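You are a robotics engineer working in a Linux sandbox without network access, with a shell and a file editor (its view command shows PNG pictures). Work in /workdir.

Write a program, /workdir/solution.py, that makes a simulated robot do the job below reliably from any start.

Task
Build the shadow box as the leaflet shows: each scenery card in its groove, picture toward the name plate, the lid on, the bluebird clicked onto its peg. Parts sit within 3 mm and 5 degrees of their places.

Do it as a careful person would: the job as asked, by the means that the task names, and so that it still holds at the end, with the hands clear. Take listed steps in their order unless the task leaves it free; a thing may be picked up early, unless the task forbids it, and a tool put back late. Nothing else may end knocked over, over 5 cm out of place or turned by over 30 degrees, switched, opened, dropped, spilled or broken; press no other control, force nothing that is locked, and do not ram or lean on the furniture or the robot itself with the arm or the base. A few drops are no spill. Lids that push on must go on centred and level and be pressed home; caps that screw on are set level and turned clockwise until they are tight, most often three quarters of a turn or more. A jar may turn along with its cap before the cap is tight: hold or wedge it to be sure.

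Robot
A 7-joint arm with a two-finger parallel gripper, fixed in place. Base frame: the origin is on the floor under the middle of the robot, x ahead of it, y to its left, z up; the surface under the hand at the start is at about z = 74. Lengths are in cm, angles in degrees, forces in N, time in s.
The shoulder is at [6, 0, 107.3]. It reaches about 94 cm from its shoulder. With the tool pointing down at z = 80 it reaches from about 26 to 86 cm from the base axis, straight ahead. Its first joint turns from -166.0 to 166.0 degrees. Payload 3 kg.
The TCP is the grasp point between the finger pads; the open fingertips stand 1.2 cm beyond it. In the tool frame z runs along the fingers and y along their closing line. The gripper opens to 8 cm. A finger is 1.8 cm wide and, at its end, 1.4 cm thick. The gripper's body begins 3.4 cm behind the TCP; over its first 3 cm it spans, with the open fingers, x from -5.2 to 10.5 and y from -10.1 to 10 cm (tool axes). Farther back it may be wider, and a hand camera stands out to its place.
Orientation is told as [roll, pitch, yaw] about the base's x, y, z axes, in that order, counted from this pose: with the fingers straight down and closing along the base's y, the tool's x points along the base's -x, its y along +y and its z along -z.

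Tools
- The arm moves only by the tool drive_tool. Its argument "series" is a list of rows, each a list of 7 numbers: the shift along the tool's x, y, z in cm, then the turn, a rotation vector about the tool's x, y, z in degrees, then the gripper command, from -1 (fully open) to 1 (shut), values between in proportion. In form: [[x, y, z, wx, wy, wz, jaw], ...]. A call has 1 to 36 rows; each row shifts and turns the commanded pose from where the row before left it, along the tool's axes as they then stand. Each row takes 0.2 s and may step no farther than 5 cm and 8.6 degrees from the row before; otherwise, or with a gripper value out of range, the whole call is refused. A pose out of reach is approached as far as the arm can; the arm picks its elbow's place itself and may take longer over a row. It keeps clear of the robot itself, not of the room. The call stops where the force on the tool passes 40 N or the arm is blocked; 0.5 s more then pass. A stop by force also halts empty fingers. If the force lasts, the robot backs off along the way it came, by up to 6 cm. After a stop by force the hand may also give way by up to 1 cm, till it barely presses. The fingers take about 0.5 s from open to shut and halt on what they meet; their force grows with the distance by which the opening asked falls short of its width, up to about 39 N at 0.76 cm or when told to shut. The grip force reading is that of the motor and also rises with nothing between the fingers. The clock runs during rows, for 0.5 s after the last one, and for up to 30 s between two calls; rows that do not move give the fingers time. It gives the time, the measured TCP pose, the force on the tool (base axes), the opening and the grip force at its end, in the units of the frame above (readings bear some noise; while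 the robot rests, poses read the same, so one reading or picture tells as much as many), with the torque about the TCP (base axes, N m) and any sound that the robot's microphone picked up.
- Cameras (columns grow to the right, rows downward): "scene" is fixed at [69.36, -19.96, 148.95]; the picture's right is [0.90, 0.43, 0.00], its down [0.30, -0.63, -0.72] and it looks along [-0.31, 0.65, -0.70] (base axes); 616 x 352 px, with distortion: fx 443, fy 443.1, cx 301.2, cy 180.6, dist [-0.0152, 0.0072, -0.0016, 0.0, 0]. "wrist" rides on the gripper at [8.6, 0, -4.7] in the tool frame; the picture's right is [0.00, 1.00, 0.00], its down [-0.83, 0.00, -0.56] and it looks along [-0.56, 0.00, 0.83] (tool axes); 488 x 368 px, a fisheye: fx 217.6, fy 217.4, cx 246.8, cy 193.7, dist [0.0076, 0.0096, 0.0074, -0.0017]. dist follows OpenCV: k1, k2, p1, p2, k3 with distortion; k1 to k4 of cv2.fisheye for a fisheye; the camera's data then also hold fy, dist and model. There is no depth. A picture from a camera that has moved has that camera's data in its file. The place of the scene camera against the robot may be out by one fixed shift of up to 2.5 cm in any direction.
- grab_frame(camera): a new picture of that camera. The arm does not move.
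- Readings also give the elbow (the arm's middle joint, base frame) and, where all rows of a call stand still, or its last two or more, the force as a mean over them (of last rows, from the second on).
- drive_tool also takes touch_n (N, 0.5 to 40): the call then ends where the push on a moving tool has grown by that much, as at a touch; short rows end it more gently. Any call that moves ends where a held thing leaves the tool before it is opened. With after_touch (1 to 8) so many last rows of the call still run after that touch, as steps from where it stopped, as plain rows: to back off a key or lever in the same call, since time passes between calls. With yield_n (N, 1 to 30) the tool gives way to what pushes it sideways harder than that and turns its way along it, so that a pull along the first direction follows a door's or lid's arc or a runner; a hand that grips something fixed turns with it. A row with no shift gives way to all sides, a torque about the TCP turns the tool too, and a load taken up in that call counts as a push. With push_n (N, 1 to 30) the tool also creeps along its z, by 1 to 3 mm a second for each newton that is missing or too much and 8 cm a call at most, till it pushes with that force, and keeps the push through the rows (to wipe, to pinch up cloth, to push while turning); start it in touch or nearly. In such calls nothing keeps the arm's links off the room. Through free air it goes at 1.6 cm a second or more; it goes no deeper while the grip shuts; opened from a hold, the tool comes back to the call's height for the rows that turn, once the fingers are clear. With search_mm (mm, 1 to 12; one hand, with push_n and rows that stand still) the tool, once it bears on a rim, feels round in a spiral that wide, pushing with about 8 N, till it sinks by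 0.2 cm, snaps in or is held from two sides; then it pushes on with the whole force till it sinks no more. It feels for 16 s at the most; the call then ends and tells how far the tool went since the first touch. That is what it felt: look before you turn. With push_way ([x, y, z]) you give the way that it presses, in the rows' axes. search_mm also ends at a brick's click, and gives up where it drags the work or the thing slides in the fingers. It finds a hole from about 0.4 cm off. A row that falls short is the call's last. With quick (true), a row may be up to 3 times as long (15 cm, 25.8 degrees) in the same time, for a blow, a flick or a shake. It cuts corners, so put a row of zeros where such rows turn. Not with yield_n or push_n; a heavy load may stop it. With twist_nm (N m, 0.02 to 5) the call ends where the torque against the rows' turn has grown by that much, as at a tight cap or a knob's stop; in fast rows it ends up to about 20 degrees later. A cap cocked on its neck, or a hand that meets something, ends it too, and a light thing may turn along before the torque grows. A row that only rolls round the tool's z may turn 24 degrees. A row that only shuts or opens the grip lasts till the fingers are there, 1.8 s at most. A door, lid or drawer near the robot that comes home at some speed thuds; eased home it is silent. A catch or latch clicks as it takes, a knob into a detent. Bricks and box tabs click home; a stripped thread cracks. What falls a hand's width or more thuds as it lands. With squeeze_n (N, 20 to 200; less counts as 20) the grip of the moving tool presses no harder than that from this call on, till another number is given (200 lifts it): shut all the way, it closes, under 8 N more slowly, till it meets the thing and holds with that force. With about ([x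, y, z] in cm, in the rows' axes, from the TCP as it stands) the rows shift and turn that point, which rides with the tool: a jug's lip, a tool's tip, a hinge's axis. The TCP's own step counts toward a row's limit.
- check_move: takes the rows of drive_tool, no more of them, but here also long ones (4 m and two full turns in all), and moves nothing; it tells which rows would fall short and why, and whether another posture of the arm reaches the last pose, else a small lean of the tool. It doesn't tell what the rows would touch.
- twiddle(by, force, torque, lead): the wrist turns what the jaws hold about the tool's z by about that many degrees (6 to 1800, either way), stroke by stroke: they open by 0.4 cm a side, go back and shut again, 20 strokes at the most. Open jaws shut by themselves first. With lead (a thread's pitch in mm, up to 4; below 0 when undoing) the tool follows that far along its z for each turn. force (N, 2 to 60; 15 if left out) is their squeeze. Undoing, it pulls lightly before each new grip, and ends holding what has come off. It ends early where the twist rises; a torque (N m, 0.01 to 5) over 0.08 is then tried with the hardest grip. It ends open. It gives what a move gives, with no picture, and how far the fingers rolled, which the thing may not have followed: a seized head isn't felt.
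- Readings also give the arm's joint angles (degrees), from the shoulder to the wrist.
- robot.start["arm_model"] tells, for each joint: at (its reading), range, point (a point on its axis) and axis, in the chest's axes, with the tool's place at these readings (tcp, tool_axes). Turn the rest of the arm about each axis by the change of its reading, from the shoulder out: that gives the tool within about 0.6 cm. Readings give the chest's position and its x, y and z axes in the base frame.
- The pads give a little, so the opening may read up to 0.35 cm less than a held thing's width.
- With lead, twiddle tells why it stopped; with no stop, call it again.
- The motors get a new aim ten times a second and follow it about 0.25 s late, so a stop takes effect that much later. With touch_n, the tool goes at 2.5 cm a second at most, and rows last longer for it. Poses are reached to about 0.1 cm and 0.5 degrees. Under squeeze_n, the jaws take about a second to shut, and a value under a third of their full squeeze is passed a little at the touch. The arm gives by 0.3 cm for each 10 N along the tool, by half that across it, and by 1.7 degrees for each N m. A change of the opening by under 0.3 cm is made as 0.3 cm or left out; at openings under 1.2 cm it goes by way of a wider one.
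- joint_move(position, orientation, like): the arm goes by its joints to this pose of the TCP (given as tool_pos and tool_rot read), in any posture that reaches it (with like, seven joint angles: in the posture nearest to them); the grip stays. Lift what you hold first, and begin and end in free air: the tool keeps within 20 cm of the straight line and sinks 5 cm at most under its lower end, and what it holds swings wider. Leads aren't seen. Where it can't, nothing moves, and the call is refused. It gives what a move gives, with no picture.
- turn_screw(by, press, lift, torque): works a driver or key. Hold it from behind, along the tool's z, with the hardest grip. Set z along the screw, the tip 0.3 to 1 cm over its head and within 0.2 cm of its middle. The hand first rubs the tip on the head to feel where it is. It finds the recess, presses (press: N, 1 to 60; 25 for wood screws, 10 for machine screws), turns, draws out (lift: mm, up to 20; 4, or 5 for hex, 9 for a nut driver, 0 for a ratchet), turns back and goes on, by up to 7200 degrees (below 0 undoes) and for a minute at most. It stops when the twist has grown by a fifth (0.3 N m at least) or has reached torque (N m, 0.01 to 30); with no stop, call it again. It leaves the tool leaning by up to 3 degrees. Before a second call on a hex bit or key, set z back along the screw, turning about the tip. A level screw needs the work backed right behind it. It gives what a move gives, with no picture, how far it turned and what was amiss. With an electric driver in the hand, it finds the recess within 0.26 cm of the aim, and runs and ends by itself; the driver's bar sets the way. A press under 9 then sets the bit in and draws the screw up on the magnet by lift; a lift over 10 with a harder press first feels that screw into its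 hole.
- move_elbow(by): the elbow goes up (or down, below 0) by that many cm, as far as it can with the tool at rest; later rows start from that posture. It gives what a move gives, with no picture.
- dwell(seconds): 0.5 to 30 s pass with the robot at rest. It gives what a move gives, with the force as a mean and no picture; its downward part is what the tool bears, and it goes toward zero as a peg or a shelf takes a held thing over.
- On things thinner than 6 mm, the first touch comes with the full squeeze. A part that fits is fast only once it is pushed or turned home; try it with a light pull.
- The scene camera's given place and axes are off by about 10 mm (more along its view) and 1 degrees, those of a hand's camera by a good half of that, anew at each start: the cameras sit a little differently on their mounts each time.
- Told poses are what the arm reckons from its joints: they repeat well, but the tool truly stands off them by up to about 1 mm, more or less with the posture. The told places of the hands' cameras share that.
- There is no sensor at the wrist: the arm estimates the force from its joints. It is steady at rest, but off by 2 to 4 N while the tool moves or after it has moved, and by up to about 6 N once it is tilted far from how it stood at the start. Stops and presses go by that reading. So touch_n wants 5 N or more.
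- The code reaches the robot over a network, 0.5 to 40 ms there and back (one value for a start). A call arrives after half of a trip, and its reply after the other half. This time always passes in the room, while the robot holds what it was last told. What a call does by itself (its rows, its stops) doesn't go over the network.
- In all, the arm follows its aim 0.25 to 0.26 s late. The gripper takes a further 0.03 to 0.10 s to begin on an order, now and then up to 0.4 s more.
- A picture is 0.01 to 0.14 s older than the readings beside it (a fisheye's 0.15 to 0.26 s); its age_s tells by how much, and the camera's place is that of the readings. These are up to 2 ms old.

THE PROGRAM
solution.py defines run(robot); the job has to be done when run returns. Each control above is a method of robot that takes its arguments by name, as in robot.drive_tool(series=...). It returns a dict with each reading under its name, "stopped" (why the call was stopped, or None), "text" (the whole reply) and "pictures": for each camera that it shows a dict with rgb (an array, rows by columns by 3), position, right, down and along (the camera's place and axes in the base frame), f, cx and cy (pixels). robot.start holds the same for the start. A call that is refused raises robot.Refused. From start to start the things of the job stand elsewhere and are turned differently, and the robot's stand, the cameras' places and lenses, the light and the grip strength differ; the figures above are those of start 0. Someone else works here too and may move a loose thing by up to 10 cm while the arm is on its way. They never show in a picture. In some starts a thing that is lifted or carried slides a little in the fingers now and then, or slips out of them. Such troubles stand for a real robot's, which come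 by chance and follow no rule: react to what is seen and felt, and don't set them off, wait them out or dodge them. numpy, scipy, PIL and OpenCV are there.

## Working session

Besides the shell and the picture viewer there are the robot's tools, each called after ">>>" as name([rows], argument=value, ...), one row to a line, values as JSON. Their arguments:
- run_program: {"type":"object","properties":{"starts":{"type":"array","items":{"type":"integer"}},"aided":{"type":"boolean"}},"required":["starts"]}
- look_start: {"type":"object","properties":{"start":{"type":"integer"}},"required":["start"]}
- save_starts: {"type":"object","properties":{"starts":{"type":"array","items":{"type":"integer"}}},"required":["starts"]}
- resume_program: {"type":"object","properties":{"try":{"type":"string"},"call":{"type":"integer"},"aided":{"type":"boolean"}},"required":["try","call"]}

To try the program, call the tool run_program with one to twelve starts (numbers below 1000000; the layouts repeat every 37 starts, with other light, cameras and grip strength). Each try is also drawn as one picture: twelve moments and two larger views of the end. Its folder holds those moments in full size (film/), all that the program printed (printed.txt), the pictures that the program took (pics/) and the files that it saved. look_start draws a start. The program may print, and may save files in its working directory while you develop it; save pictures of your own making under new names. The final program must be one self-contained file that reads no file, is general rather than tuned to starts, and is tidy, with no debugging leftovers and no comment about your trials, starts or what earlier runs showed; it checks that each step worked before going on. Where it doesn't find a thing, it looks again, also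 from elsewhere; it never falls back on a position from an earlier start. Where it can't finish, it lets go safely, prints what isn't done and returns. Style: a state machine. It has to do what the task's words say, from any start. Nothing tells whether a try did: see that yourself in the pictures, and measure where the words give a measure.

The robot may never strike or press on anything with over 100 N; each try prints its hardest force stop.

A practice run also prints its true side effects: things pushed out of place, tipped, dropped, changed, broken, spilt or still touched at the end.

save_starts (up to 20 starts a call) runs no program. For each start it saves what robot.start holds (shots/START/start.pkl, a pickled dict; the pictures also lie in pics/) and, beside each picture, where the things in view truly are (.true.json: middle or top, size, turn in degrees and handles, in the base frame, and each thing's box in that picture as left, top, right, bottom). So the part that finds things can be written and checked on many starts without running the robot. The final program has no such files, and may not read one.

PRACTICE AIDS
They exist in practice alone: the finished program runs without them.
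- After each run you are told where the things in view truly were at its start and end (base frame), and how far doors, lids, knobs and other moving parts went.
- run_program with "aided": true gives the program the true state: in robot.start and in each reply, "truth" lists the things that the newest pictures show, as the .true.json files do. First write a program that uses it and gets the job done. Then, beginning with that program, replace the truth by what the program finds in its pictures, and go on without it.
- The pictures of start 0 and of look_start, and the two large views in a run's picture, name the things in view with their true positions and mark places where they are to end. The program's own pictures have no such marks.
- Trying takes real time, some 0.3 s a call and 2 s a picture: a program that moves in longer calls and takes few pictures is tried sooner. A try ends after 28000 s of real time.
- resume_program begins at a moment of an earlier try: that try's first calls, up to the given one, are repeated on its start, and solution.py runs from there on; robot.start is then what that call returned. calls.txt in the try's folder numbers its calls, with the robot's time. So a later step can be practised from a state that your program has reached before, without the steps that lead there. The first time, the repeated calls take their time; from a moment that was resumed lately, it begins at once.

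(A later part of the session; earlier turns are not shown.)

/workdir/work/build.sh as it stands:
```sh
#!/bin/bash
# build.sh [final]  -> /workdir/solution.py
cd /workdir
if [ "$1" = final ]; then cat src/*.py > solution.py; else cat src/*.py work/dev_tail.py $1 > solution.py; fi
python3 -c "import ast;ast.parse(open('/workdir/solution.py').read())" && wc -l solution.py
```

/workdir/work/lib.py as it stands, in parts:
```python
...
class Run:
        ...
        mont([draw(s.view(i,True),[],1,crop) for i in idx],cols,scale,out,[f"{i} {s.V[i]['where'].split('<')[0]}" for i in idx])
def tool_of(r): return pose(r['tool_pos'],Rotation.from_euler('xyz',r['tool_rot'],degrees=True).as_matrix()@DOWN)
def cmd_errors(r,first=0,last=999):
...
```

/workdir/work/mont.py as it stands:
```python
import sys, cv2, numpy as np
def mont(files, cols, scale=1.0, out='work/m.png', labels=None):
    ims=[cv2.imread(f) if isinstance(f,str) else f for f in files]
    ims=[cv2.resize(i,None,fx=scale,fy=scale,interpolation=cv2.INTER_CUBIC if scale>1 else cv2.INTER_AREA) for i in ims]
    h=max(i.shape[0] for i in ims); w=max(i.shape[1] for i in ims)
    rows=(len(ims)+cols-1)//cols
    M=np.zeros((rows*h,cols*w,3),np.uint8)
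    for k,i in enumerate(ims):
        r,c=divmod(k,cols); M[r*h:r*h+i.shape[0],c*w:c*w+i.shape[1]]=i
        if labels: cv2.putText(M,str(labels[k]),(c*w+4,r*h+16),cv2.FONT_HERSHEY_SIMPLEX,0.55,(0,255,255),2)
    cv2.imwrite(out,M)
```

```bash
cd /workdir/work; cat > t33.py <<'EOF'
from lib import *
for name,idx in (('024_start1',(42,43,44)),('024_start0',(36,37,38))):
    r=Run(name)
    for i in idx:
        n,k,out,w=r.C[i-1]; print(name,i,w,{a:b for a,b in k.items() if a!='series'},np.round(k['series'][-1],3)); print('   ',out['text'][:700].replace('\n',' | '))
for name in ('024_start4','024_start6','024_start12','024_start13'):
    r=Run(name); t=0
    for i,(n,k,out,w) in enumerate(r.C):
        if 'let_go' in w: print(name,i+1,w,round(out['time_s']-t,1),out['width'],out['tool_pos'])
        if 'time_s' in out: t=out['time_s']
EOF
python3 t33.py
```

```text
024_start1 42 feel<slot_card {'touch_n': 10} [-0.    0.    0.48  0.    0.    0.    1.  ]
    time_s: 78.2 | tool_pos: [49.25, 48.39, 84.63] | tool_rot: [0.0, 0.0, 44.9] | contact_force: [0.5, 0.2, 0.8] | moment: [-0.16, 0.24, 0.19] | width: 0.15 | grasp_force: 33.8 | joint angles: [16.5, 40.8, 35.1, 103.1, -31.3, 46.2, 22.5] | elbow: [29.29, 11.8, 126.79] | joints allow a turn about the tool's z of: [140.0, -250.0] | chest position: [0.01, 0.02, 107.3] | chest axes: [[1.0, 0.0, 0.0], [0.0, 1.0, 0.0], [0.0, 0.0, 1.0]]
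024_start1 43 grip<let_go<slot_card {'squeeze_n': 200} [0.   0.   0.   0.   0.   0.   0.69]
    time_s: 84.5 | tool_pos: [49.25, 48.4, 84.63] | tool_rot: [0.0, 0.0, 44.9] | contact_force: [0.3, 0.5, 0.4] | mean force: [0.45, 0.45, 0.53] | moment: [-0.14, 0.19, 0.19] | width: 0.15 | grasp_force: 0.1 | joint angles: [16.5, 40.8, 35.1, 103.1, -31.3, 46.2, 22.5] | elbow: [29.4, 11.81, 126.81] | joints allow a turn about the tool's z of: [140.0, -250.0] | chest position: [0.01, 0.02, 107.3] | chest axes: [[1.0, 0.0, 0.0], [0.0, 1.0, 0.0], [0.0, 0.0, 1.0]]
024_start1 44 rise<slot_card {} [0.   0.   0.   0.   0.   0.   0.69]
    time_s: 86.6 | tool_pos: [49.21, 48.37, 92.64] | tool_rot: [0.0, 0.0, 44.9] | contact_force: [-0.3, 1.0, -1.5] | mean force: [-0.35, 0.88, -1.28] | moment: [-0.28, 0.0, -0.09] | width: 0.15 | grasp_force: 0.0 | joint angles: [13.6, 32.9, 39.2, 102.9, -25.4, 53.3, 19.0] | elbow: [26.7, 10.41, 130.4] | joints allow a turn about the tool's z of: [110.0, -250.0] | chest position: [0.01, 0.02, 107.3] | chest axes: [[1.0, 0.0, 0.0], [0.0, 1.0, 0.0], [0.0, 0.0, 1.0]]
024_start0 36 feel<slot_card {'touch_n': 10} [-0.01  0.01  0.49  0.    0.    0.    1.  ]
    time_s: 63.8 | tool_pos: [47.07, 43.4, 84.7] | tool_rot: [-0.6, -0.3, 135.3] | contact_force: [-1.7, 0.3, 0.1] | moment: [0.04, -0.14, 0.15] | width: 0.13 | grasp_force: 39.1 | joint angles: [28.8, 28.3, 17.8, 117.2, -13.8, 35.8, -79.6] | elbow: [24.01, 12.79, 131.4] | joints allow a turn about the tool's z of: [240.0, -150.0] | chest position: [0.01, -0.01, 107.3] | chest axes: [[1.0, 0.0, 0.0], [0.0, 1.0, 0.0], [0.0, 0.0, 1.0]]
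024_start0 37 grip<let_go<slot_card {'squeeze_n': 200} [0.   0.   0.   0.   0.   0.   0.69]
    time_s: 70.1 | tool_pos: [47.07, 43.41, 84.69] | tool_rot: [-0.5, -0.3, 135.5] | contact_force: [-1.4, 0.1, -0.1] | mean force: [-1.64, 0.13, -0.06] | moment: [0.02, -0.09, 0.3] | width: 0.17 | grasp_force: 0.1 | joint angles: [28.8, 28.4, 17.8, 117.1, -13.8, 36.0, -79.8] | elbow: [24.01, 12.79, 131.4] | joints allow a turn about the tool's z of: [240.0, -150.0] | chest position: [0.01, -0.01, 107.3] | chest axes: [[1.0, 0.0, 0.0], [0.0, 1.0, 0.0], [0.0, 0.0, 1.0]]
024_start0 38 rise<slot_card {} [0.   0.   0.   0.   0.   0.   0.69]
    time_s: 72.2 | tool_pos: [47.02, 43.33, 92.69] | tool_rot: [-0.6, -0.3, 135.3] | contact_force: [-0.6, 0.1, -1.8] | mean force: [-0.92, -0.14, -1.62] | moment: [0.12, -0.01, -0.05] | width: 0.17 | grasp_force: 0.0 | joint angles: [26.3, 19.5, 21.0, 116.8, -9.4, 44.6, -82.5] | elbow: [20.7, 10.49, 134.49] | joints allow a turn about the tool's z of: [210.0, -150.0] | chest position: [0.01, -0.01, 107.3] | chest axes: [[1.0, 0.0, 0.0], [0.0, 1.0, 0.0], [0.0, 0.0, 1.0]]
024_start4 34 grip<let_go<regrip_card 1.7 1.25 [57.07, 42.01, 84.59]
024_start4 43 grip<let_go<slot_card 1.7 1.2 [39.94, 54.34, 84.66]
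024_start4 69 grip<let_go<regrip_card 1.7 1.2 [26.14, 39.62, 84.79]
024_start4 78 grip<let_go<regrip_card 1.7 1.2 [56.28, 42.65, 84.17]
024_start4 87 grip<let_go<slot_card 1.7 1.2 [38.59, 52.51, 85.93]
024_start4 106 grip<let_go<slot_card 1.9 1.2 [36.92, 50.75, 85.91]
024_start4 125 grip<let_go<slot_card 1.7 1.2 [35.22, 49.07, 85.89]
024_start4 144 grip<let_go<slot_card 1.7 1.2 [33.55, 47.38, 85.96]
024_start4 163 grip<let_go<slot_card 1.5 1.2 [31.8, 45.69, 85.86]
024_start4 182 grip<let_go<slot_card 1.7 1.2 [30.23, 43.9, 85.71]
024_start4 202 grip<let_go<seat_lid 1.7 4.2 [35.15, 49.02, 88.52]
024_start4 243 grip<let_go<set_down_bird 1.7 7.5 [55.86, 26.96, 78.35]
024_start4 263 grip<let_go<press_bird 1.7 3.98 [35.11, 49.12, 91.76]
024_start6 36 grip<let_go<slot_card 1.7 1.2 [67.07, -1.81, 84.5]
024_start6 55 grip<let_go<slot_card 1.7 1.2 [64.79, -2.61, 85.86]
024_start6 74 grip<let_go<slot_card 1.7 1.2 [62.48, -3.04, 85.82]
024_start6 93 grip<let_go<slot_card 1.8 1.2 [60.13, -3.49, 85.84]
024_start6 112 grip<let_go<slot_card 1.7 1.2 [57.74, -4.07, 85.8]
024_start6 131 grip<let_go<slot_card 1.8 1.2 [55.36, -4.51, 85.82]
024_start6 150 grip<let_go<slot_card 1.8 1.2 [53.12, -5.06, 85.81]
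024_start6 170 grip<let_go<seat_lid 1.7 4.2 [60.17, -3.48, 88.43]
024_start6 188 grip<let_go<set_down_bird 1.7 7.49 [60.75, -30.18, 76.57]
024_start6 297 grip<let_go<set_down_bird 1.7 7.49 [59.2, -32.86, 78.16]
024_start6 319 grip<let_go<press_bird 2.1 3.98 [60.23, -3.44, 91.73]
024_start12 36 grip<let_go<slot_card 1.7 1.3 [47.51, 32.76, 84.64]
024_start12 55 grip<let_go<slot_card 1.7 1.21 [49.46, 31.43, 85.96]
024_start12 74 grip<let_go<slot_card 1.5 1.21 [51.48, 29.9, 85.87]
024_start12 94 grip<let_go<slot_card 1.7 1.21 [53.37, 28.37, 85.79]
024_start12 113 grip<let_go<slot_card 2.1 1.21 [55.28, 26.65, 85.99]
024_start12 132 grip<let_go<slot_card 1.5 1.21 [57.21, 25.32, 85.91]
024_start12 152 grip<let_go<slot_card 1.7 1.24 [58.96, 23.65, 86.07]
024_start12 172 grip<let_go<seat_lid 1.7 6.79 [53.43, 28.17, 88.64]
024_start12 190 grip<let_go<set_down_bird 1.7 7.5 [77.72, 20.74, 77.5]
024_start12 207 grip<let_go<set_down_bird 1.7 7.47 [66.98, 8.56, 78.44]
024_start12 248 grip<let_go<press_bird 1.7 3.94 [53.37, 28.05, 91.9]
024_start13 35 grip<let_go<regrip_card 1.7 1.19 [64.51, 39.84, 84.52]
024_start13 45 grip<let_go<slot_card 1.7 1.19 [52.73, 60.72, 84.52]
024_start13 64 grip<let_go<slot_card 1.7 1.19 [50.75, 59.32, 86.03]
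024_start13 83 grip<let_go<slot_card 1.7 1.19 [48.81, 57.92, 85.91]
024_start13 100 grip<let_go<regrip_card 1.7 1.23 [71.11, 33.38, 84.58]
024_start13 109 grip<let_go<slot_card 1.8 1.19 [46.88, 56.59, 85.92]
024_start13 128 grip<let_go<slot_card 1.7 1.19 [44.83, 55.28, 85.85]
024_start13 146 grip<let_go<regrip_card 1.7 1.23 [14.02, 65.45, 84.74]
024_start13 156 grip<let_go<slot_card 1.7 1.19 [43.07, 53.71, 85.86]
024_start13 175 grip<let_go<slot_card 1.8 1.19 [40.97, 52.42, 85.78]
024_start13 195 grip<let_go<seat_lid 1.7 4.2 [46.79, 56.54, 88.52]
024_start13 213 grip<let_go<set_down_bird 2.0 7.46 [62.53, 27.37, 76.54]
024_start13 231 grip<let_go<set_down_bird 1.9 7.49 [57.05, 28.74, 78.35]
024_start13 269 grip<let_go<set_down_bird 1.7 7.49 [56.9, 28.81, 78.25]
024_start13 290 grip<let_go<press_bird 1.7 3.99 [46.91, 56.33, 91.9]
```

```bash
cd /workdir; cat work/resume.py
cat > solution.py <<'EOF'
def run(robot):
    print(robot.start['width'], robot.start['tool_pos'])
    for jaw in (0.69, 0.4, 0.0, -1.0):
        r = robot.drive_tool(series=[[0,0,0,0,0,0,jaw]]*5, squeeze_n=200)
        print(jaw, r['time_s'], r['width'], r['grasp_force'], r['contact_force'], r['stopped'])
        robot.grab_frame(camera='wrist')
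EOF
sed -n 40,45p runs/024_start1/calls.txt | cut -c1-150
```

```text
import sys,pickle,base64,subprocess,glob
d=sorted(glob.glob(f'/workdir/runs/{sys.argv[1]}*'))[0]; name,n,blob=pickle.load(open(d+'/log.pkl','rb'))['states'][int(sys.argv[2])]
if len(sys.argv)>3: name=sys.argv[3]
open('/tmp/res.py','w').write('RESUME=%r\n'%((name,n,base64.b64encode(blob)),))
subprocess.run(["/workdir/work/build.sh","/tmp/res.py "+" ".join(sys.argv[4:])]); print('try',d.split('/')[-1],'call',n,name)
40 70.8 s grab_frame
41 74.1 s drive_tool
42 78.2 s drive_tool
43 84.5 s drive_tool
44 86.6 s drive_tool
45 87.9 s drive_tool
```

>>> resume_program(try="024_start1", call=42, aided=true)

```text
start 1: the program ran to its end; ended at 95 s after 8 calls; force stops 0; side effects: scene sky is still touched; picture: runs/025_start1/film.png
truly, at the start (base frame, cm): shadow box frame middle [43.7, 54.3, 80.7], turned -135.0 degrees; blue scenery card middle [19.9, 80.0, 79.9], turned -44.0 degrees; purple scenery card middle [21.6, 58.8, 79.9], turned -44.0 degrees; teal scenery card middle [10.1, 69.9, 79.9], turned -44.0 degrees; green scenery card middle [31.4, 68.9, 79.9], turned -44.0 degrees; brown scenery card middle [16.7, 53.7, 79.9], turned -44.0 degrees; yellow scenery card middle [15.0, 75.0, 79.9], turned -44.0 degrees; red scenery card middle [26.4, 63.7, 79.9], turned -44.0 degrees; shadow box lid middle [53.8, 35.3, 77.1], turned -44.0 degrees; wooden bluebird middle [55.3, 11.6, 75.9], turned 137.0 degrees
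truly, at the end (base frame, cm): shadow box frame middle [46.3, 51.6, 80.7], turned -136.0 degrees; blue scenery card middle [52.0, 45.8, 81.5], turned -136.0 degrees; purple scenery card middle [21.6, 58.8, 79.9], turned -44.0 degrees; teal scenery card middle [10.1, 69.9, 79.9], turned -44.0 degrees; green scenery card middle [31.4, 68.9, 79.9], turned -44.0 degrees; brown scenery card middle [16.6, 53.6, 79.9], turned -44.0 degrees; yellow scenery card middle [15.0, 75.0, 79.9], turned -44.0 degrees; red scenery card middle [26.3, 63.6, 79.9], turned -44.0 degrees; shadow box lid middle [54.3, 34.5, 77.1], turned -46.0 degrees; wooden bluebird middle [55.3, 11.6, 75.9], turned 137.0 degrees; shadow box project board middle [37.4, 48.4, 75.2], turned -44.0 degrees; shadow box leaflet middle [63.1, 67.9, 87.3], turned -35.0 degrees
0.15 [49.27, 48.38, 84.61]
0.69 84.5 0.15 0.0 [0.5, 0.6, 0.5] None
0.4 90.8 0.18 0.0 [0.3, 0.5, 0.5] None
0.0 93.3 4.0 0.3 [0.3, 0.2, 0.0] None
-1.0 95.1 7.96 0.0 [-1.0, 1.8, 1.0] None
```

```bash
cd /workdir; ls runs/025_start1/pics; cd work; python3 - <<'EOF'
import cv2,glob,numpy as np
fs=sorted(glob.glob('/workdir/runs/025_start1/pics/*wrist.png'))[-4:]
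ims=[cv2.resize(cv2.imread(f)[100:368,130:370],None,fx=1.4,fy=1.4,interpolation=cv2.INTER_CUBIC) for f in fs]
cv2.imwrite('a.png',np.hstack(ims))
EOF
```

```text
057_wrist.json
057_wrist.png
060_wrist.json
060_wrist.png
062_wrist.json
062_wrist.png
064_wrist.json
064_wrist.png
```

View /workdir/work/a.png

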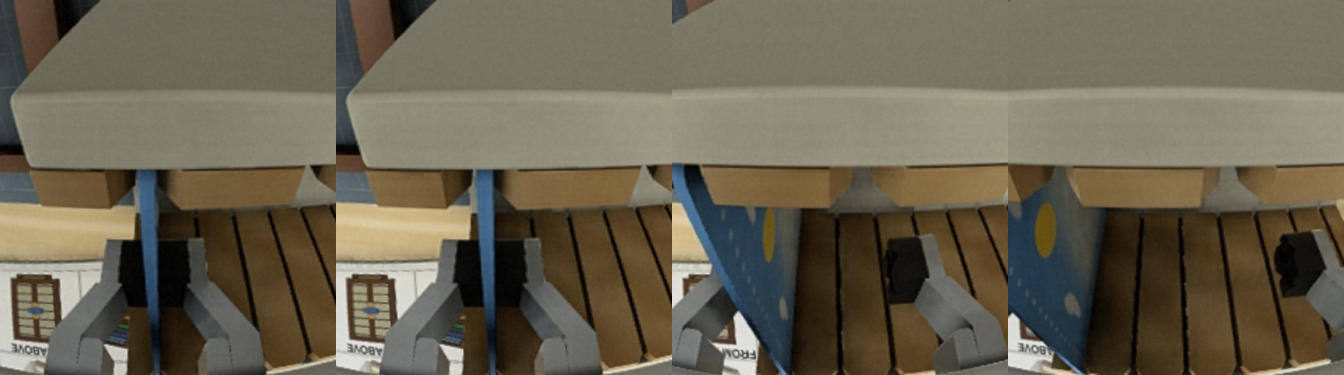

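```bash
cd /workdir; cat > solution.py <<'EOF'
def run(robot):
    print(robot.start['width'], robot.start['tool_pos'])
    def jaw(j, sq=200):
        r = robot.drive_tool(series=[[0,0,0,0,0,0,j]]*5, squeeze_n=sq)
        return r['width']
    def z(d):
        robot.drive_tool(series=[[0,0,d/2,0,0,0,0.69]]*2+[[0,0,0,0,0,0,0.69]])
    w = jaw(0.69); print('open at once', w)
    if w < 1: return
    for depth, step in ((2.0, 0), (0.7, -1.3), (2.0, 1.3)):
        if step: z(step)
        out = []
        for k in range(8):
            a = jaw(1.0); b = jaw(0.69); out.append((a, b))
            if b < 1: print(depth, out); return
        print(depth, out)
EOF
```

```text
(no output)
```

>>> resume_program(try="024_start1", call=36, aided=true)

```text
start 1: the program ran to its end; ended at 71 s after 1 calls; force stops 0; side effects: scene sky is still touched; picture: runs/026_start1/film.png
truly, at the start (base frame, cm): shadow box frame middle [43.7, 54.3, 80.7], turned -135.0 degrees; blue scenery card middle [19.9, 80.0, 79.9], turned -44.0 degrees; purple scenery card middle [21.6, 58.8, 79.9], turned -44.0 degrees; teal scenery card middle [10.1, 69.9, 79.9], turned -44.0 degrees; green scenery card middle [31.4, 68.9, 79.9], turned -44.0 degrees; brown scenery card middle [16.7, 53.7, 79.9], turned -44.0 degrees; yellow scenery card middle [15.0, 75.0, 79.9], turned -44.0 degrees; red scenery card middle [26.4, 63.7, 79.9], turned -44.0 degrees; shadow box lid middle [53.8, 35.3, 77.1], turned -44.0 degrees; wooden bluebird middle [55.3, 11.6, 75.9], turned 137.0 degrees
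truly, at the end (base frame, cm): shadow box frame middle [43.7, 54.3, 80.7], turned -135.0 degrees; blue scenery card middle [29.2, 40.3, 79.9], turned -45.0 degrees; purple scenery card middle [21.6, 58.8, 79.9], turned -44.0 degrees; green scenery card middle [31.4, 68.9, 79.9], turned -44.0 degrees; brown scenery card middle [16.6, 53.6, 79.9], turned -44.0 degrees; yellow scenery card middle [15.0, 75.0, 79.9], turned -44.0 degrees; red scenery card middle [26.3, 63.7, 79.9], turned -44.0 degrees; shadow box lid middle [53.8, 35.3, 77.1], turned -44.0 degrees; wooden bluebird middle [55.3, 11.6, 75.9], turned 137.0 degrees; shadow box project board middle [37.4, 48.4, 75.2], turned -44.0 degrees; shadow box leaflet middle [63.1, 67.9, 87.3], turned -35.0 degrees
0.11 [29.3, 40.28, 83.01]
open at once 0.15
```

```bash
cd /workdir; cat > solution.py <<'EOF'
def run(robot):
    print(robot.start['width'], robot.start['tool_pos'])
    def jaw(j, sq=200):
        r = robot.drive_tool(series=[[0,0,0,0,0,0,j]]*5, squeeze_n=sq)
        return r['width']
    def z(d):
        robot.drive_tool(series=[[0,0,d/2,0,0,0,0.69]]*2+[[0,0,0,0,0,0,0.69]])
    for depth, step, n in ((0.7, -1.3, 40), (1.3, 0.6, 20), (2.0, 0.7, 30)):
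        if step: z(step)
        out = []
        for k in range(n):
            a = jaw(1.0); b = jaw((0.69, 0.6, 0.5)[k % 3]); out.append(a)
            if b < 1: print('JAM', depth, k, out); return
        print(depth, out)
EOF
```

```text
(no output)
```

>>> resume_program(try="024_start1", call=35, aided=true)

```text
start 1: the program ran to its end; ended at 371 s after 183 calls; force stops 0; side effects: scene sky is still touched; picture: runs/027_start1/film.png
truly, at the start (base frame, cm): shadow box frame middle [43.7, 54.3, 80.7], turned -135.0 degrees; blue scenery card middle [19.9, 80.0, 79.9], turned -44.0 degrees; purple scenery card middle [21.6, 58.8, 79.9], turned -44.0 degrees; teal scenery card middle [10.1, 69.9, 79.9], turned -44.0 degrees; green scenery card middle [31.4, 68.9, 79.9], turned -44.0 degrees; brown scenery card middle [16.7, 53.7, 79.9], turned -44.0 degrees; yellow scenery card middle [15.0, 75.0, 79.9], turned -44.0 degrees; red scenery card middle [26.4, 63.7, 79.9], turned -44.0 degrees; shadow box lid middle [53.8, 35.3, 77.1], turned -44.0 degrees; wooden bluebird middle [55.3, 11.6, 75.9], turned 137.0 degrees
truly, at the end (base frame, cm): shadow box frame middle [43.7, 54.3, 80.7], turned -135.0 degrees; blue scenery card middle [29.6, 40.6, 79.9], turned -45.0 degrees; purple scenery card middle [21.6, 58.8, 79.9], turned -44.0 degrees; teal scenery card middle [10.1, 69.9, 79.9], turned -44.0 degrees; green scenery card middle [31.4, 68.9, 79.9], turned -44.0 degrees; brown scenery card middle [16.6, 53.6, 79.9], turned -44.0 degrees; yellow scenery card middle [15.0, 75.0, 79.9], turned -44.0 degrees; red scenery card middle [26.3, 63.6, 79.9], turned -44.0 degrees; shadow box lid middle [53.8,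 35.3, 77.1], turned -44.0 degrees; wooden bluebird middle [55.3, 11.6, 75.9], turned 137.0 degrees; shadow box project board middle [37.4, 48.4, 75.2], turned -44.0 degrees; shadow box leaflet middle [63.1, 67.9, 87.3], turned -35.0 degrees
1.26 [29.3, 40.28, 82.98]
0.7 [0.18, 0.18, 0.18, 0.18, 0.18, 0.18, 0.18, 0.18, 0.18, 0.18, 0.18, 0.18, 0.18, 0.18, 0.18, 0.18, 0.18, 0.18, 0.18, 0.18, 0.18, 0.18, 0.18, 0.18, 0.18, 0.18, 0.18, 0.18, 0.18, 0.18, 0.18, 0.18, 0.18, 0.18, 0.18, 0.18, 0.18, 0.18, 0.18, 0.18]
1.3 [0.18, 0.18, 0.18, 0.18, 0.18, 0.18, 0.18, 0.18, 0.18, 0.18, 0.18, 0.18, 0.18, 0.18, 0.18, 0.18, 0.18, 0.18, 0.18, 0.18]
2.0 [0.18, 0.18, 0.18, 0.18, 0.18, 0.18, 0.18, 0.18, 0.18, 0.18, 0.18, 0.18, 0.18, 0.18, 0.18, 0.18, 0.18, 0.18, 0.18, 0.18, 0.18, 0.18, 0.18, 0.18, 0.18, 0.18, 0.18, 0.18, 0.18, 0.18]
```

```bash
cd /workdir; grep -h "let_go" runs/*/trace.txt | awk '{for(i=1;i<=NF;i++) if ($i ~ /^w[0-9]/) {w=substr($i,2)+0; n++; if (w<0.8) print}} END{print n}' | cut -c1-150; grep -n "^#2[4-9] " runs/024_start0/trace.txt | cut -c1-170; cat > solution.py <<'EOF'
import numpy as np
def run(robot):
    rng = np.random.default_rng(1)
    print(robot.start['width'], robot.start['tool_pos'])
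    at = np.zeros(6)
    for depth, n in ((0.7, 120), (2.0, 120)):
        out = []
        for k in range(n):
            to = np.array([rng.uniform(-1, 1), rng.uniform(-.2, .2), depth - 2.0 + rng.uniform(-.1, .1), 0, 0, rng.uniform(-1, 1)])
            o = rng.uniform(0.3, 0.5)
            d = [float(v) for v in to - at]; at = to
            robot.drive_tool(series=[d + [o]] + [[0.] * 6 + [o]] * 2)
            a = robot.drive_tool(series=[[0.] * 6 + [1.]] * 5, squeeze_n=200)['width']
            b = robot.drive_tool(series=[[0.] * 6 + [0.69]] * 3, squeeze_n=200)['width']
            out.append(a)
            if b < 1: print('JAM', depth, k, to, out); return
        print(depth, out)
EOF
```

```text
#37 70s grip<let_go<slot_card 5r {'squeeze_n': 200} p[47.07, 43.41, 84.69] r[-0.5, -0.3, 135.5] F[-1.4, 0.1, -0.1] w0.17 q7 -79.8  
#43 84s grip<let_go<slot_card 5r {'squeeze_n': 200} p[49.25, 48.4, 84.63] r[0.0, 0.0, 44.9] F[0.3, 0.5, 0.4] w0.15 q7 22.5  
201
41:#24 42s pick_card 4r  p[22.26, 67.45, 89.82] r[0.0, -0.1, 135.2] F[-2.3, -0.1, 0.5] w8.0 q7 -48.8  
43:#26 44s take<pick_card 6r  p[24.08, 69.19, 85.93] r[0.1, 0.0, 134.8] F[-2.6, -0.3, 0.7] w2.39 q7 -49.2  
44:#27 46s feel<take<pick_card 7r {'touch_n': 8.0} p[24.13, 69.21, 82.94] r[0.1, 0.0, 134.8] F[-0.9, 0.1, 0.4] w2.39 q7 -48.8  
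45:#28 48s grip<shut_on<take 5r {'squeeze_n': 200} p[24.13, 69.21, 82.99] r[0.1, 0.1, 134.8] F[-1.0, -0.3, 1.6] w0.11 q7 -48.8  
46:#29 50s pick_card 7r  p[24.12, 69.18, 85.11] r[0.1, 0.0, 134.8] F[-1.8, 0.5, -1.1] w0.13 q7 -49.1  
```

>>> resume_program(try="024_start0", call=27, aided=true)

```text
start 0: the program ran to its end; ended at 1033 s after 720 calls; force stops 2, the hardest at 588 N; side effects: scene sky is still touched; picture: runs/028_start0/film.png
truly, at the start (base frame, cm): shadow box frame middle [41.5, 37.8, 80.7], turned -45.0 degrees; blue scenery card middle [24.1, 69.2, 79.9], turned -45.0 degrees; purple scenery card middle [25.5, 48.0, 79.9], turned -45.0 degrees; teal scenery card middle [14.2, 59.3, 79.9], turned -45.0 degrees; green scenery card middle [35.4, 57.9, 79.9], turned -45.0 degrees; brown scenery card middle [20.4, 42.9, 79.9], turned -45.0 degrees; yellow scenery card middle [19.1, 64.3, 79.9], turned -45.0 degrees; red scenery card middle [30.3, 52.8, 79.9], turned -45.0 degrees; shadow box lid middle [61.1, 25.5, 77.1], turned 26.0 degrees; wooden bluebird middle [44.6, 12.5, 75.8], turned 47.0 degrees; shadow box project board middle [41.0, 37.4, 75.2], turned -45.0 degrees; shadow box leaflet middle [68.1, 54.3, 87.3], turned -35.0 degrees
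truly, at the end (base frame, cm): shadow box frame middle [43.3, 38.3, 80.7], turned -26.0 degrees; blue scenery card middle [22.9, 72.3, 80.2], turned -46.0 degrees; purple scenery card middle [24.7, 48.1, 79.9], turned -44.0 degrees; teal scenery card middle [12.9, 59.1, 79.9], turned -44.0 degrees; green scenery card middle [34.3, 58.1, 79.9], turned -44.0 degrees; brown scenery card middle [20.3, 42.8, 79.9], turned -44.0 degrees; yellow scenery card middle [15.2, 62.0, 79.8], turned -44.0 degrees; red scenery card middle [29.9, 52.9, 79.9], turned -44.0 degrees; shadow box lid middle [60.5, 26.0, 77.1], turned 28.0 degrees; wooden bluebird middle [45.7, 13.1, 75.9], turned 48.0 degrees; shadow box project board middle [40.4, 37.6, 75.2], turned -44.0 degrees
2.39 [24.11, 69.22, 82.92]
0.7 [0.21, 0.21, 0.21, 0.21, 0.21, 0.21, 0.21, 0.21, 0.21, 0.21, 0.21, 0.21, 0.21, 0.21, 0.21, 0.21, 0.21, 0.21, 0.21, 0.21, 0.21, 0.21, 0.21, 0.21, 0.21, 0.21, 0.21, 0.21, 0.21, 0.21, 0.21, 0.21, 0.21, 0.21, 0.21, 0.21, 0.21, 0.21, 0.21, 0.21, 0.21, 0.21, 0.17, 0.21, 0.21, 0.21, 0.21, 0.21, 0.21, 0.21, 0.21, 0.21, 0.21, 0.21, 0.21, 0.21, 0.21, 0.21, 0.21, 0.21, 0.21, 0.21, 0.21, 0.21, 0.4, 0.15, 0.21, 0.0, 0.0, 0.0, 0.0, 0.0, 0.0, 0.0, 0.0, 0.0, 0.0, 0.0, 0.0, 0.0, 0.0, 0.0, 0.0, 0.0, 0.0, 0.0, 0.0, 0.0, 0.0, 0.0, 0.0, 0.0, 0.0, 0.0, 0.0, 0.0, 0.0, 0.0, 0.0, 0.0, 0.0, 0.0, 0.0, 0.0, 0.0, 0.0, 0.0, 0.0, 0.0, 0.0, 0.0, 0.0, 0.0, 0.0, 0.0, 0.0, 0.0, 0.0, 0.0, 0.0]
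2.0 [0.0, 0.0, 0.0, 0.0, 0.0, 0.0, 0.0, 0.0, 0.0, 0.0, 0.0, 0.0, 0.0, 0.0, 0.0, 0.0, 0.0, 0.0, 0.0, 0.0, 0.0, 0.0, 0.0, 0.0, 0.0, 0.0, 0.0, 0.0, 0.0, 0.0, 0.0, 0.0, 0.0, 0.0, 0.0, 0.0, 0.0, 0.0, 0.0, 0.0, 0.0, 0.0, 0.0, 0.0, 0.0, 0.0, 0.0, 0.0, 0.0, 0.0, 0.0, 0.0, 0.0, 0.0, 0.0, 0.0, 0.0, 0.0, 0.0, 0.0, 0.0, 0.0, 0.0, 0.0, 0.0, 0.0, 0.0, 0.0, 0.0, 0.0, 0.0, 0.0, 0.0, 0.0, 0.0, 0.0, 0.0, 0.0, 0.0, 0.0, 0.0, 0.0, 0.0, 0.0, 0.0, 0.0, 0.0, 0.0, 0.0, 0.0, 0.0, 0.0, 0.0, 0.0, 0.0, 0.0, 0.0, 0.0, 0.0, 0.0, 0.0, 0.0, 0.0, 0.0, 0.0, 0.0, 0.0, 0.0, 0.0, 0.0, 0.0, 0.0, 0.0, 0.0, 0.0, 0.0, 0.0, 0.0, 0.0, 0.0]
```

```bash
cd /workdir; ls runs/028_start0; sed -n 215,235p runs/028_start0/calls.txt
```

```text
calls.txt
film
film.png
printed.txt
solution.py
215 303.2 s drive_tool
216 304.3 s drive_tool
217 305.4 s drive_tool
218 307.1 s drive_tool
219 308.4 s drive_tool
220 309.5 s drive_tool
221 310.3 s drive_tool
222 311.4 s drive_tool
223 312.5 s drive_tool
224 314.2 s drive_tool
225 315.6 s drive_tool
226 316.7 s drive_tool
227 318.6 s drive_tool
228 319.9 s drive_tool
229 321.0 s drive_tool
230 321.9 s drive_tool
231 323.0 s drive_tool
232 324.1 s drive_tool
233 325.8 s drive_tool
234 327.1 s drive_tool
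235 328.2 s drive_tool
```

View /workdir/runs/028_start0/film.png

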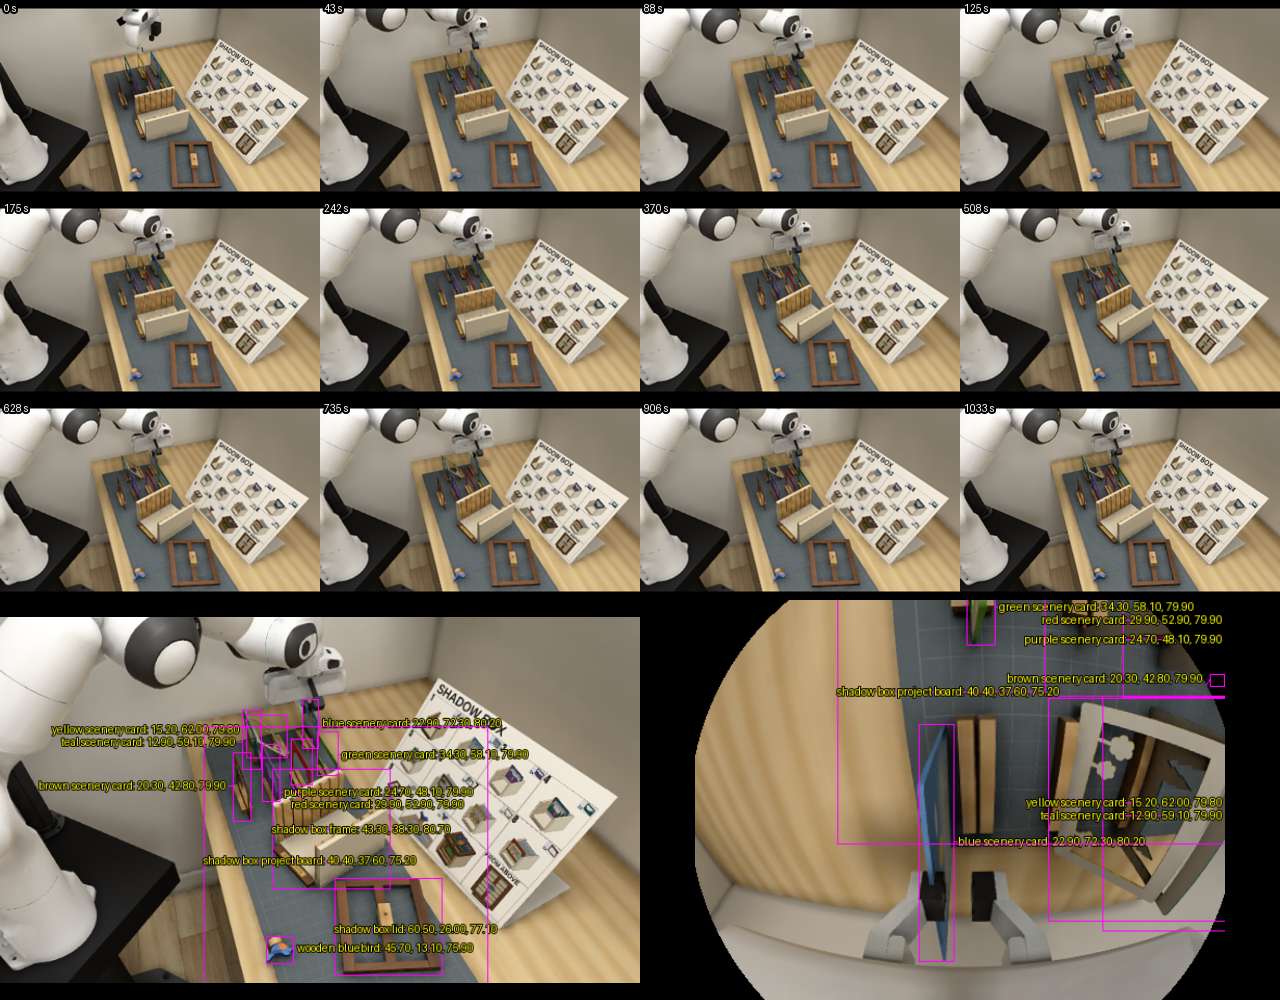

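```bash
cd /workdir; for d in runs/014_start{2,3,4,7,8} runs/023_start{3,7} runs/024_start*; do echo -n "$d: "; awk '/^== /{part=$4} /grip<shut_on|grip<take|grip<regrip|shut/ && /^#/{for(i=1;i<=NF;i++) if ($i ~ /^w[0-9]/) {w=substr($i,2)+0; if (w<0.5) printf "%s%s:%s ", substr(part,1,3), ($3 ~ /regrip/ ? "R":""), w}} END{print ""}' $d/trace.txt; done; cd work; python3 - <<'EOF'
from lib import *
for name in ('024_start0','024_start1','024_start4','024_start6'):
    r=Run(name); t=0; o=[]
    for i,(n,k,out,w) in enumerate(r.C):
        if 'shut_on' in w and out['width']<0.5: o.append((round(out['time_s']-t,1),out['width'],out['grasp_force']))
        if 'time_s' in out: t=out['time_s']
    print(name,o)
EOF
```

```text
runs/014_start2: blu:0.19 bluR:0.14 pur:0.12 tea:0.12 gre:0.19 bro:0.12 yel:0.12 red:0.14 
runs/014_start3: blu:0.15 bluR:0.19 pur:0.19 tea:0.15 gre:0.19 bro:0.15 yel:0.15 red:0.15 
runs/014_start4: blu:0.2 bluR:0.2 pur:0.2 tea:0.2 gre:0.2 bro:0.15 yel:0.2 red:0.2 
runs/014_start7: blu:0.2 pur:0.2 tea:0.14 gre:0.14 bro:0.2 yel:0.14 red:0.14 
runs/014_start8: blu:0.18 bluR:0.21 pur:0.13 tea:0.21 gre:0.21 bro:0.13 yel:0.13 red:0.16 
runs/023_start3: blu:0.15 bluR:0.19 pur:0.19 tea:0.19 gre:0.19 
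runs/023_start7: blu:0.2 pur:0.14 pur:0.49 pur:0.12 tea:0.2 gre:0.2 bro:0.2 bro:0.09 yel:0.2 red:0.2 
runs/024_start0: blu:0.11 blu:0.21 bluR:0.21 pur:0.21 tea:0.21 gre:0.21 bro:0.21 yel:0.21 red:0.21 
runs/024_start1: blu:0.15 bluR:0.11 
runs/024_start12: blu:0.19 pur:0.19 tea:0.19 gre:0.19 bro:0.12 yel:0.12 red:0.15 
runs/024_start13: blu:0.21 bluR:0.21 pur:0.21 tea:0.21 gre:0.14 greR:0.21 bro:0.21 yel:0.14 yelR:0.21 red:0.21 
runs/024_start4: blu:0.15 bluR:0.2 pur:0.2 purR:0.2 purR:0.2 tea:0.2 gre:0.2 bro:0.2 yel:0.2 red:0.2 
runs/024_start6: blu:0.2 pur:0.2 tea:0.2 gre:0.2 bro:0.2 yel:0.2 red:0.2 
024_start0 [(1.7, 0.11, 38.7), (1.5, 0.21, 39.1), (1.7, 0.21, 38.9), (1.7, 0.21, 38.8), (1.7, 0.21, 39.1), (1.7, 0.21, 39.3), (1.8, 0.21, 39.2), (1.7, 0.21, 38.9), (1.7, 0.21, 39.7)]
024_start1 [(1.7, 0.15, 33.9), (1.7, 0.11, 34.1)]
024_start4 [(1.7, 0.15, 27.8), (1.7, 0.2, 27.4), (1.7, 0.2, 28.5), (1.7, 0.2, 27.9), (1.7, 0.2, 28.5), (1.7, 0.2, 28.3), (1.8, 0.2, 28.1), (1.7, 0.2, 28.1), (1.7, 0.2, 28.1), (1.7, 0.2, 27.6)]
024_start6 [(1.7, 0.2, 27.3), (1.7, 0.2, 26.6), (1.9, 0.2, 26.9), (1.8, 0.2, 27.0), (1.7, 0.2, 27.5), (1.7, 0.2, 27.0), (1.7, 0.2, 27.0)]
```

```bash
cd /workdir; cat > solution.py <<'EOF'
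def run(robot):
    robot.drive_tool(series=[[0.] * 6 + [0.4]] * 3)
    a = robot.drive_tool(series=[[0.] * 6 + [1.]] * 5, squeeze_n=200)['width']
    b = robot.drive_tool(series=[[0.] * 6 + [0.69]] * 3, squeeze_n=200)['width']
    print('wait first, deep:', a, b)
EOF
```

```text
(no output)
```

>>> resume_program(try="024_start0", call=27, aided=true)

```text
start 0: the program ran to its end; ended at 55 s after 3 calls; force stops 0; side effects: scene sky is still touched; picture: runs/029_start0/film.png
truly, at the start (base frame, cm): shadow box frame middle [41.5, 37.8, 80.7], turned -45.0 degrees; blue scenery card middle [24.1, 69.2, 79.9], turned -45.0 degrees; purple scenery card middle [25.5, 48.0, 79.9], turned -45.0 degrees; teal scenery card middle [14.2, 59.3, 79.9], turned -45.0 degrees; green scenery card middle [35.4, 57.9, 79.9], turned -45.0 degrees; brown scenery card middle [20.4, 42.9, 79.9], turned -45.0 degrees; yellow scenery card middle [19.1, 64.3, 79.9], turned -45.0 degrees; red scenery card middle [30.3, 52.8, 79.9], turned -45.0 degrees; shadow box lid middle [61.1, 25.5, 77.1], turned 26.0 degrees; wooden bluebird middle [44.6, 12.5, 75.8], turned 47.0 degrees; shadow box project board middle [41.0, 37.4, 75.2], turned -45.0 degrees; shadow box leaflet middle [68.1, 54.3, 87.3], turned -35.0 degrees
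truly, at the end (base frame, cm): shadow box frame middle [41.5, 37.8, 80.7], turned -45.0 degrees; blue scenery card middle [24.1, 69.2, 79.9], turned -45.0 degrees; purple scenery card middle [25.5, 48.0, 79.9], turned -45.0 degrees; teal scenery card middle [14.2, 59.3, 79.9], turned -45.0 degrees; green scenery card middle [35.4, 57.9, 79.9], turned -45.0 degrees; brown scenery card middle [20.4, 42.9, 79.9], turned -45.0 degrees; yellow scenery card middle [19.1, 64.3, 79.9], turned -45.0 degrees; red scenery card middle [30.3, 52.8, 79.9], turned -45.0 degrees; shadow box lid middle [61.1, 25.5, 77.1], turned 26.0 degrees; wooden bluebird middle [44.6, 12.5, 75.8], turned 47.0 degrees; shadow box project board middle [41.0, 37.4, 75.2], turned -45.0 degrees
wait first, deep: 0.13 0.17
```

```bash
cd /workdir; cat > solution.py <<'EOF'
def run(robot):
    a = robot.drive_tool(series=[[0.] * 6 + [1.]] * 7, squeeze_n=20)['width']
    c = robot.drive_tool(series=[[0.] * 6 + [1.]] * 3, squeeze_n=200)['width']
    b = robot.drive_tool(series=[[0.] * 6 + [0.69]] * 3, squeeze_n=200)['width']
    print('gentle, deep:', a, c, b)
EOF
```

```text
(no output)
```

>>> resume_program(try="024_start0", call=27, aided=true)

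```text
start 0: the program ran to its end; ended at 51 s after 3 calls; force stops 0; side effects: scene sky is still touched; picture: runs/030_start0/film.png
truly, at the start (base frame, cm): shadow box frame middle [41.5, 37.8, 80.7], turned -45.0 degrees; blue scenery card middle [24.1, 69.2, 79.9], turned -45.0 degrees; purple scenery card middle [25.5, 48.0, 79.9], turned -45.0 degrees; teal scenery card middle [14.2, 59.3, 79.9], turned -45.0 degrees; green scenery card middle [35.4, 57.9, 79.9], turned -45.0 degrees; brown scenery card middle [20.4, 42.9, 79.9], turned -45.0 degrees; yellow scenery card middle [19.1, 64.3, 79.9], turned -45.0 degrees; red scenery card middle [30.3, 52.8, 79.9], turned -45.0 degrees; shadow box lid middle [61.1, 25.5, 77.1], turned 26.0 degrees; wooden bluebird middle [44.6, 12.5, 75.8], turned 47.0 degrees; shadow box project board middle [41.0, 37.4, 75.2], turned -45.0 degrees; shadow box leaflet middle [68.1, 54.3, 87.3], turned -35.0 degrees
truly, at the end (base frame, cm): shadow box frame middle [41.5, 37.9, 80.7], turned -45.0 degrees; blue scenery card middle [24.2, 69.4, 79.9], turned -45.0 degrees; purple scenery card middle [25.5, 48.1, 79.9], turned -45.0 degrees; teal scenery card middle [14.2, 59.4, 79.9], turned -45.0 degrees; green scenery card middle [35.5, 58.0, 79.9], turned -45.0 degrees; brown scenery card middle [20.4, 43.0, 79.9], turned -45.0 degrees; yellow scenery card middle [19.2, 64.4, 79.9], turned -45.0 degrees; red scenery card middle [30.3, 52.8, 79.9], turned -45.0 degrees; shadow box lid middle [61.1, 25.5, 77.1], turned 26.0 degrees; wooden bluebird middle [44.5, 12.6, 75.8], turned 47.0 degrees; shadow box project board middle [41.1, 37.4, 75.2], turned -45.0 degrees
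gentle, deep: 0.15 0.15 1.2
```

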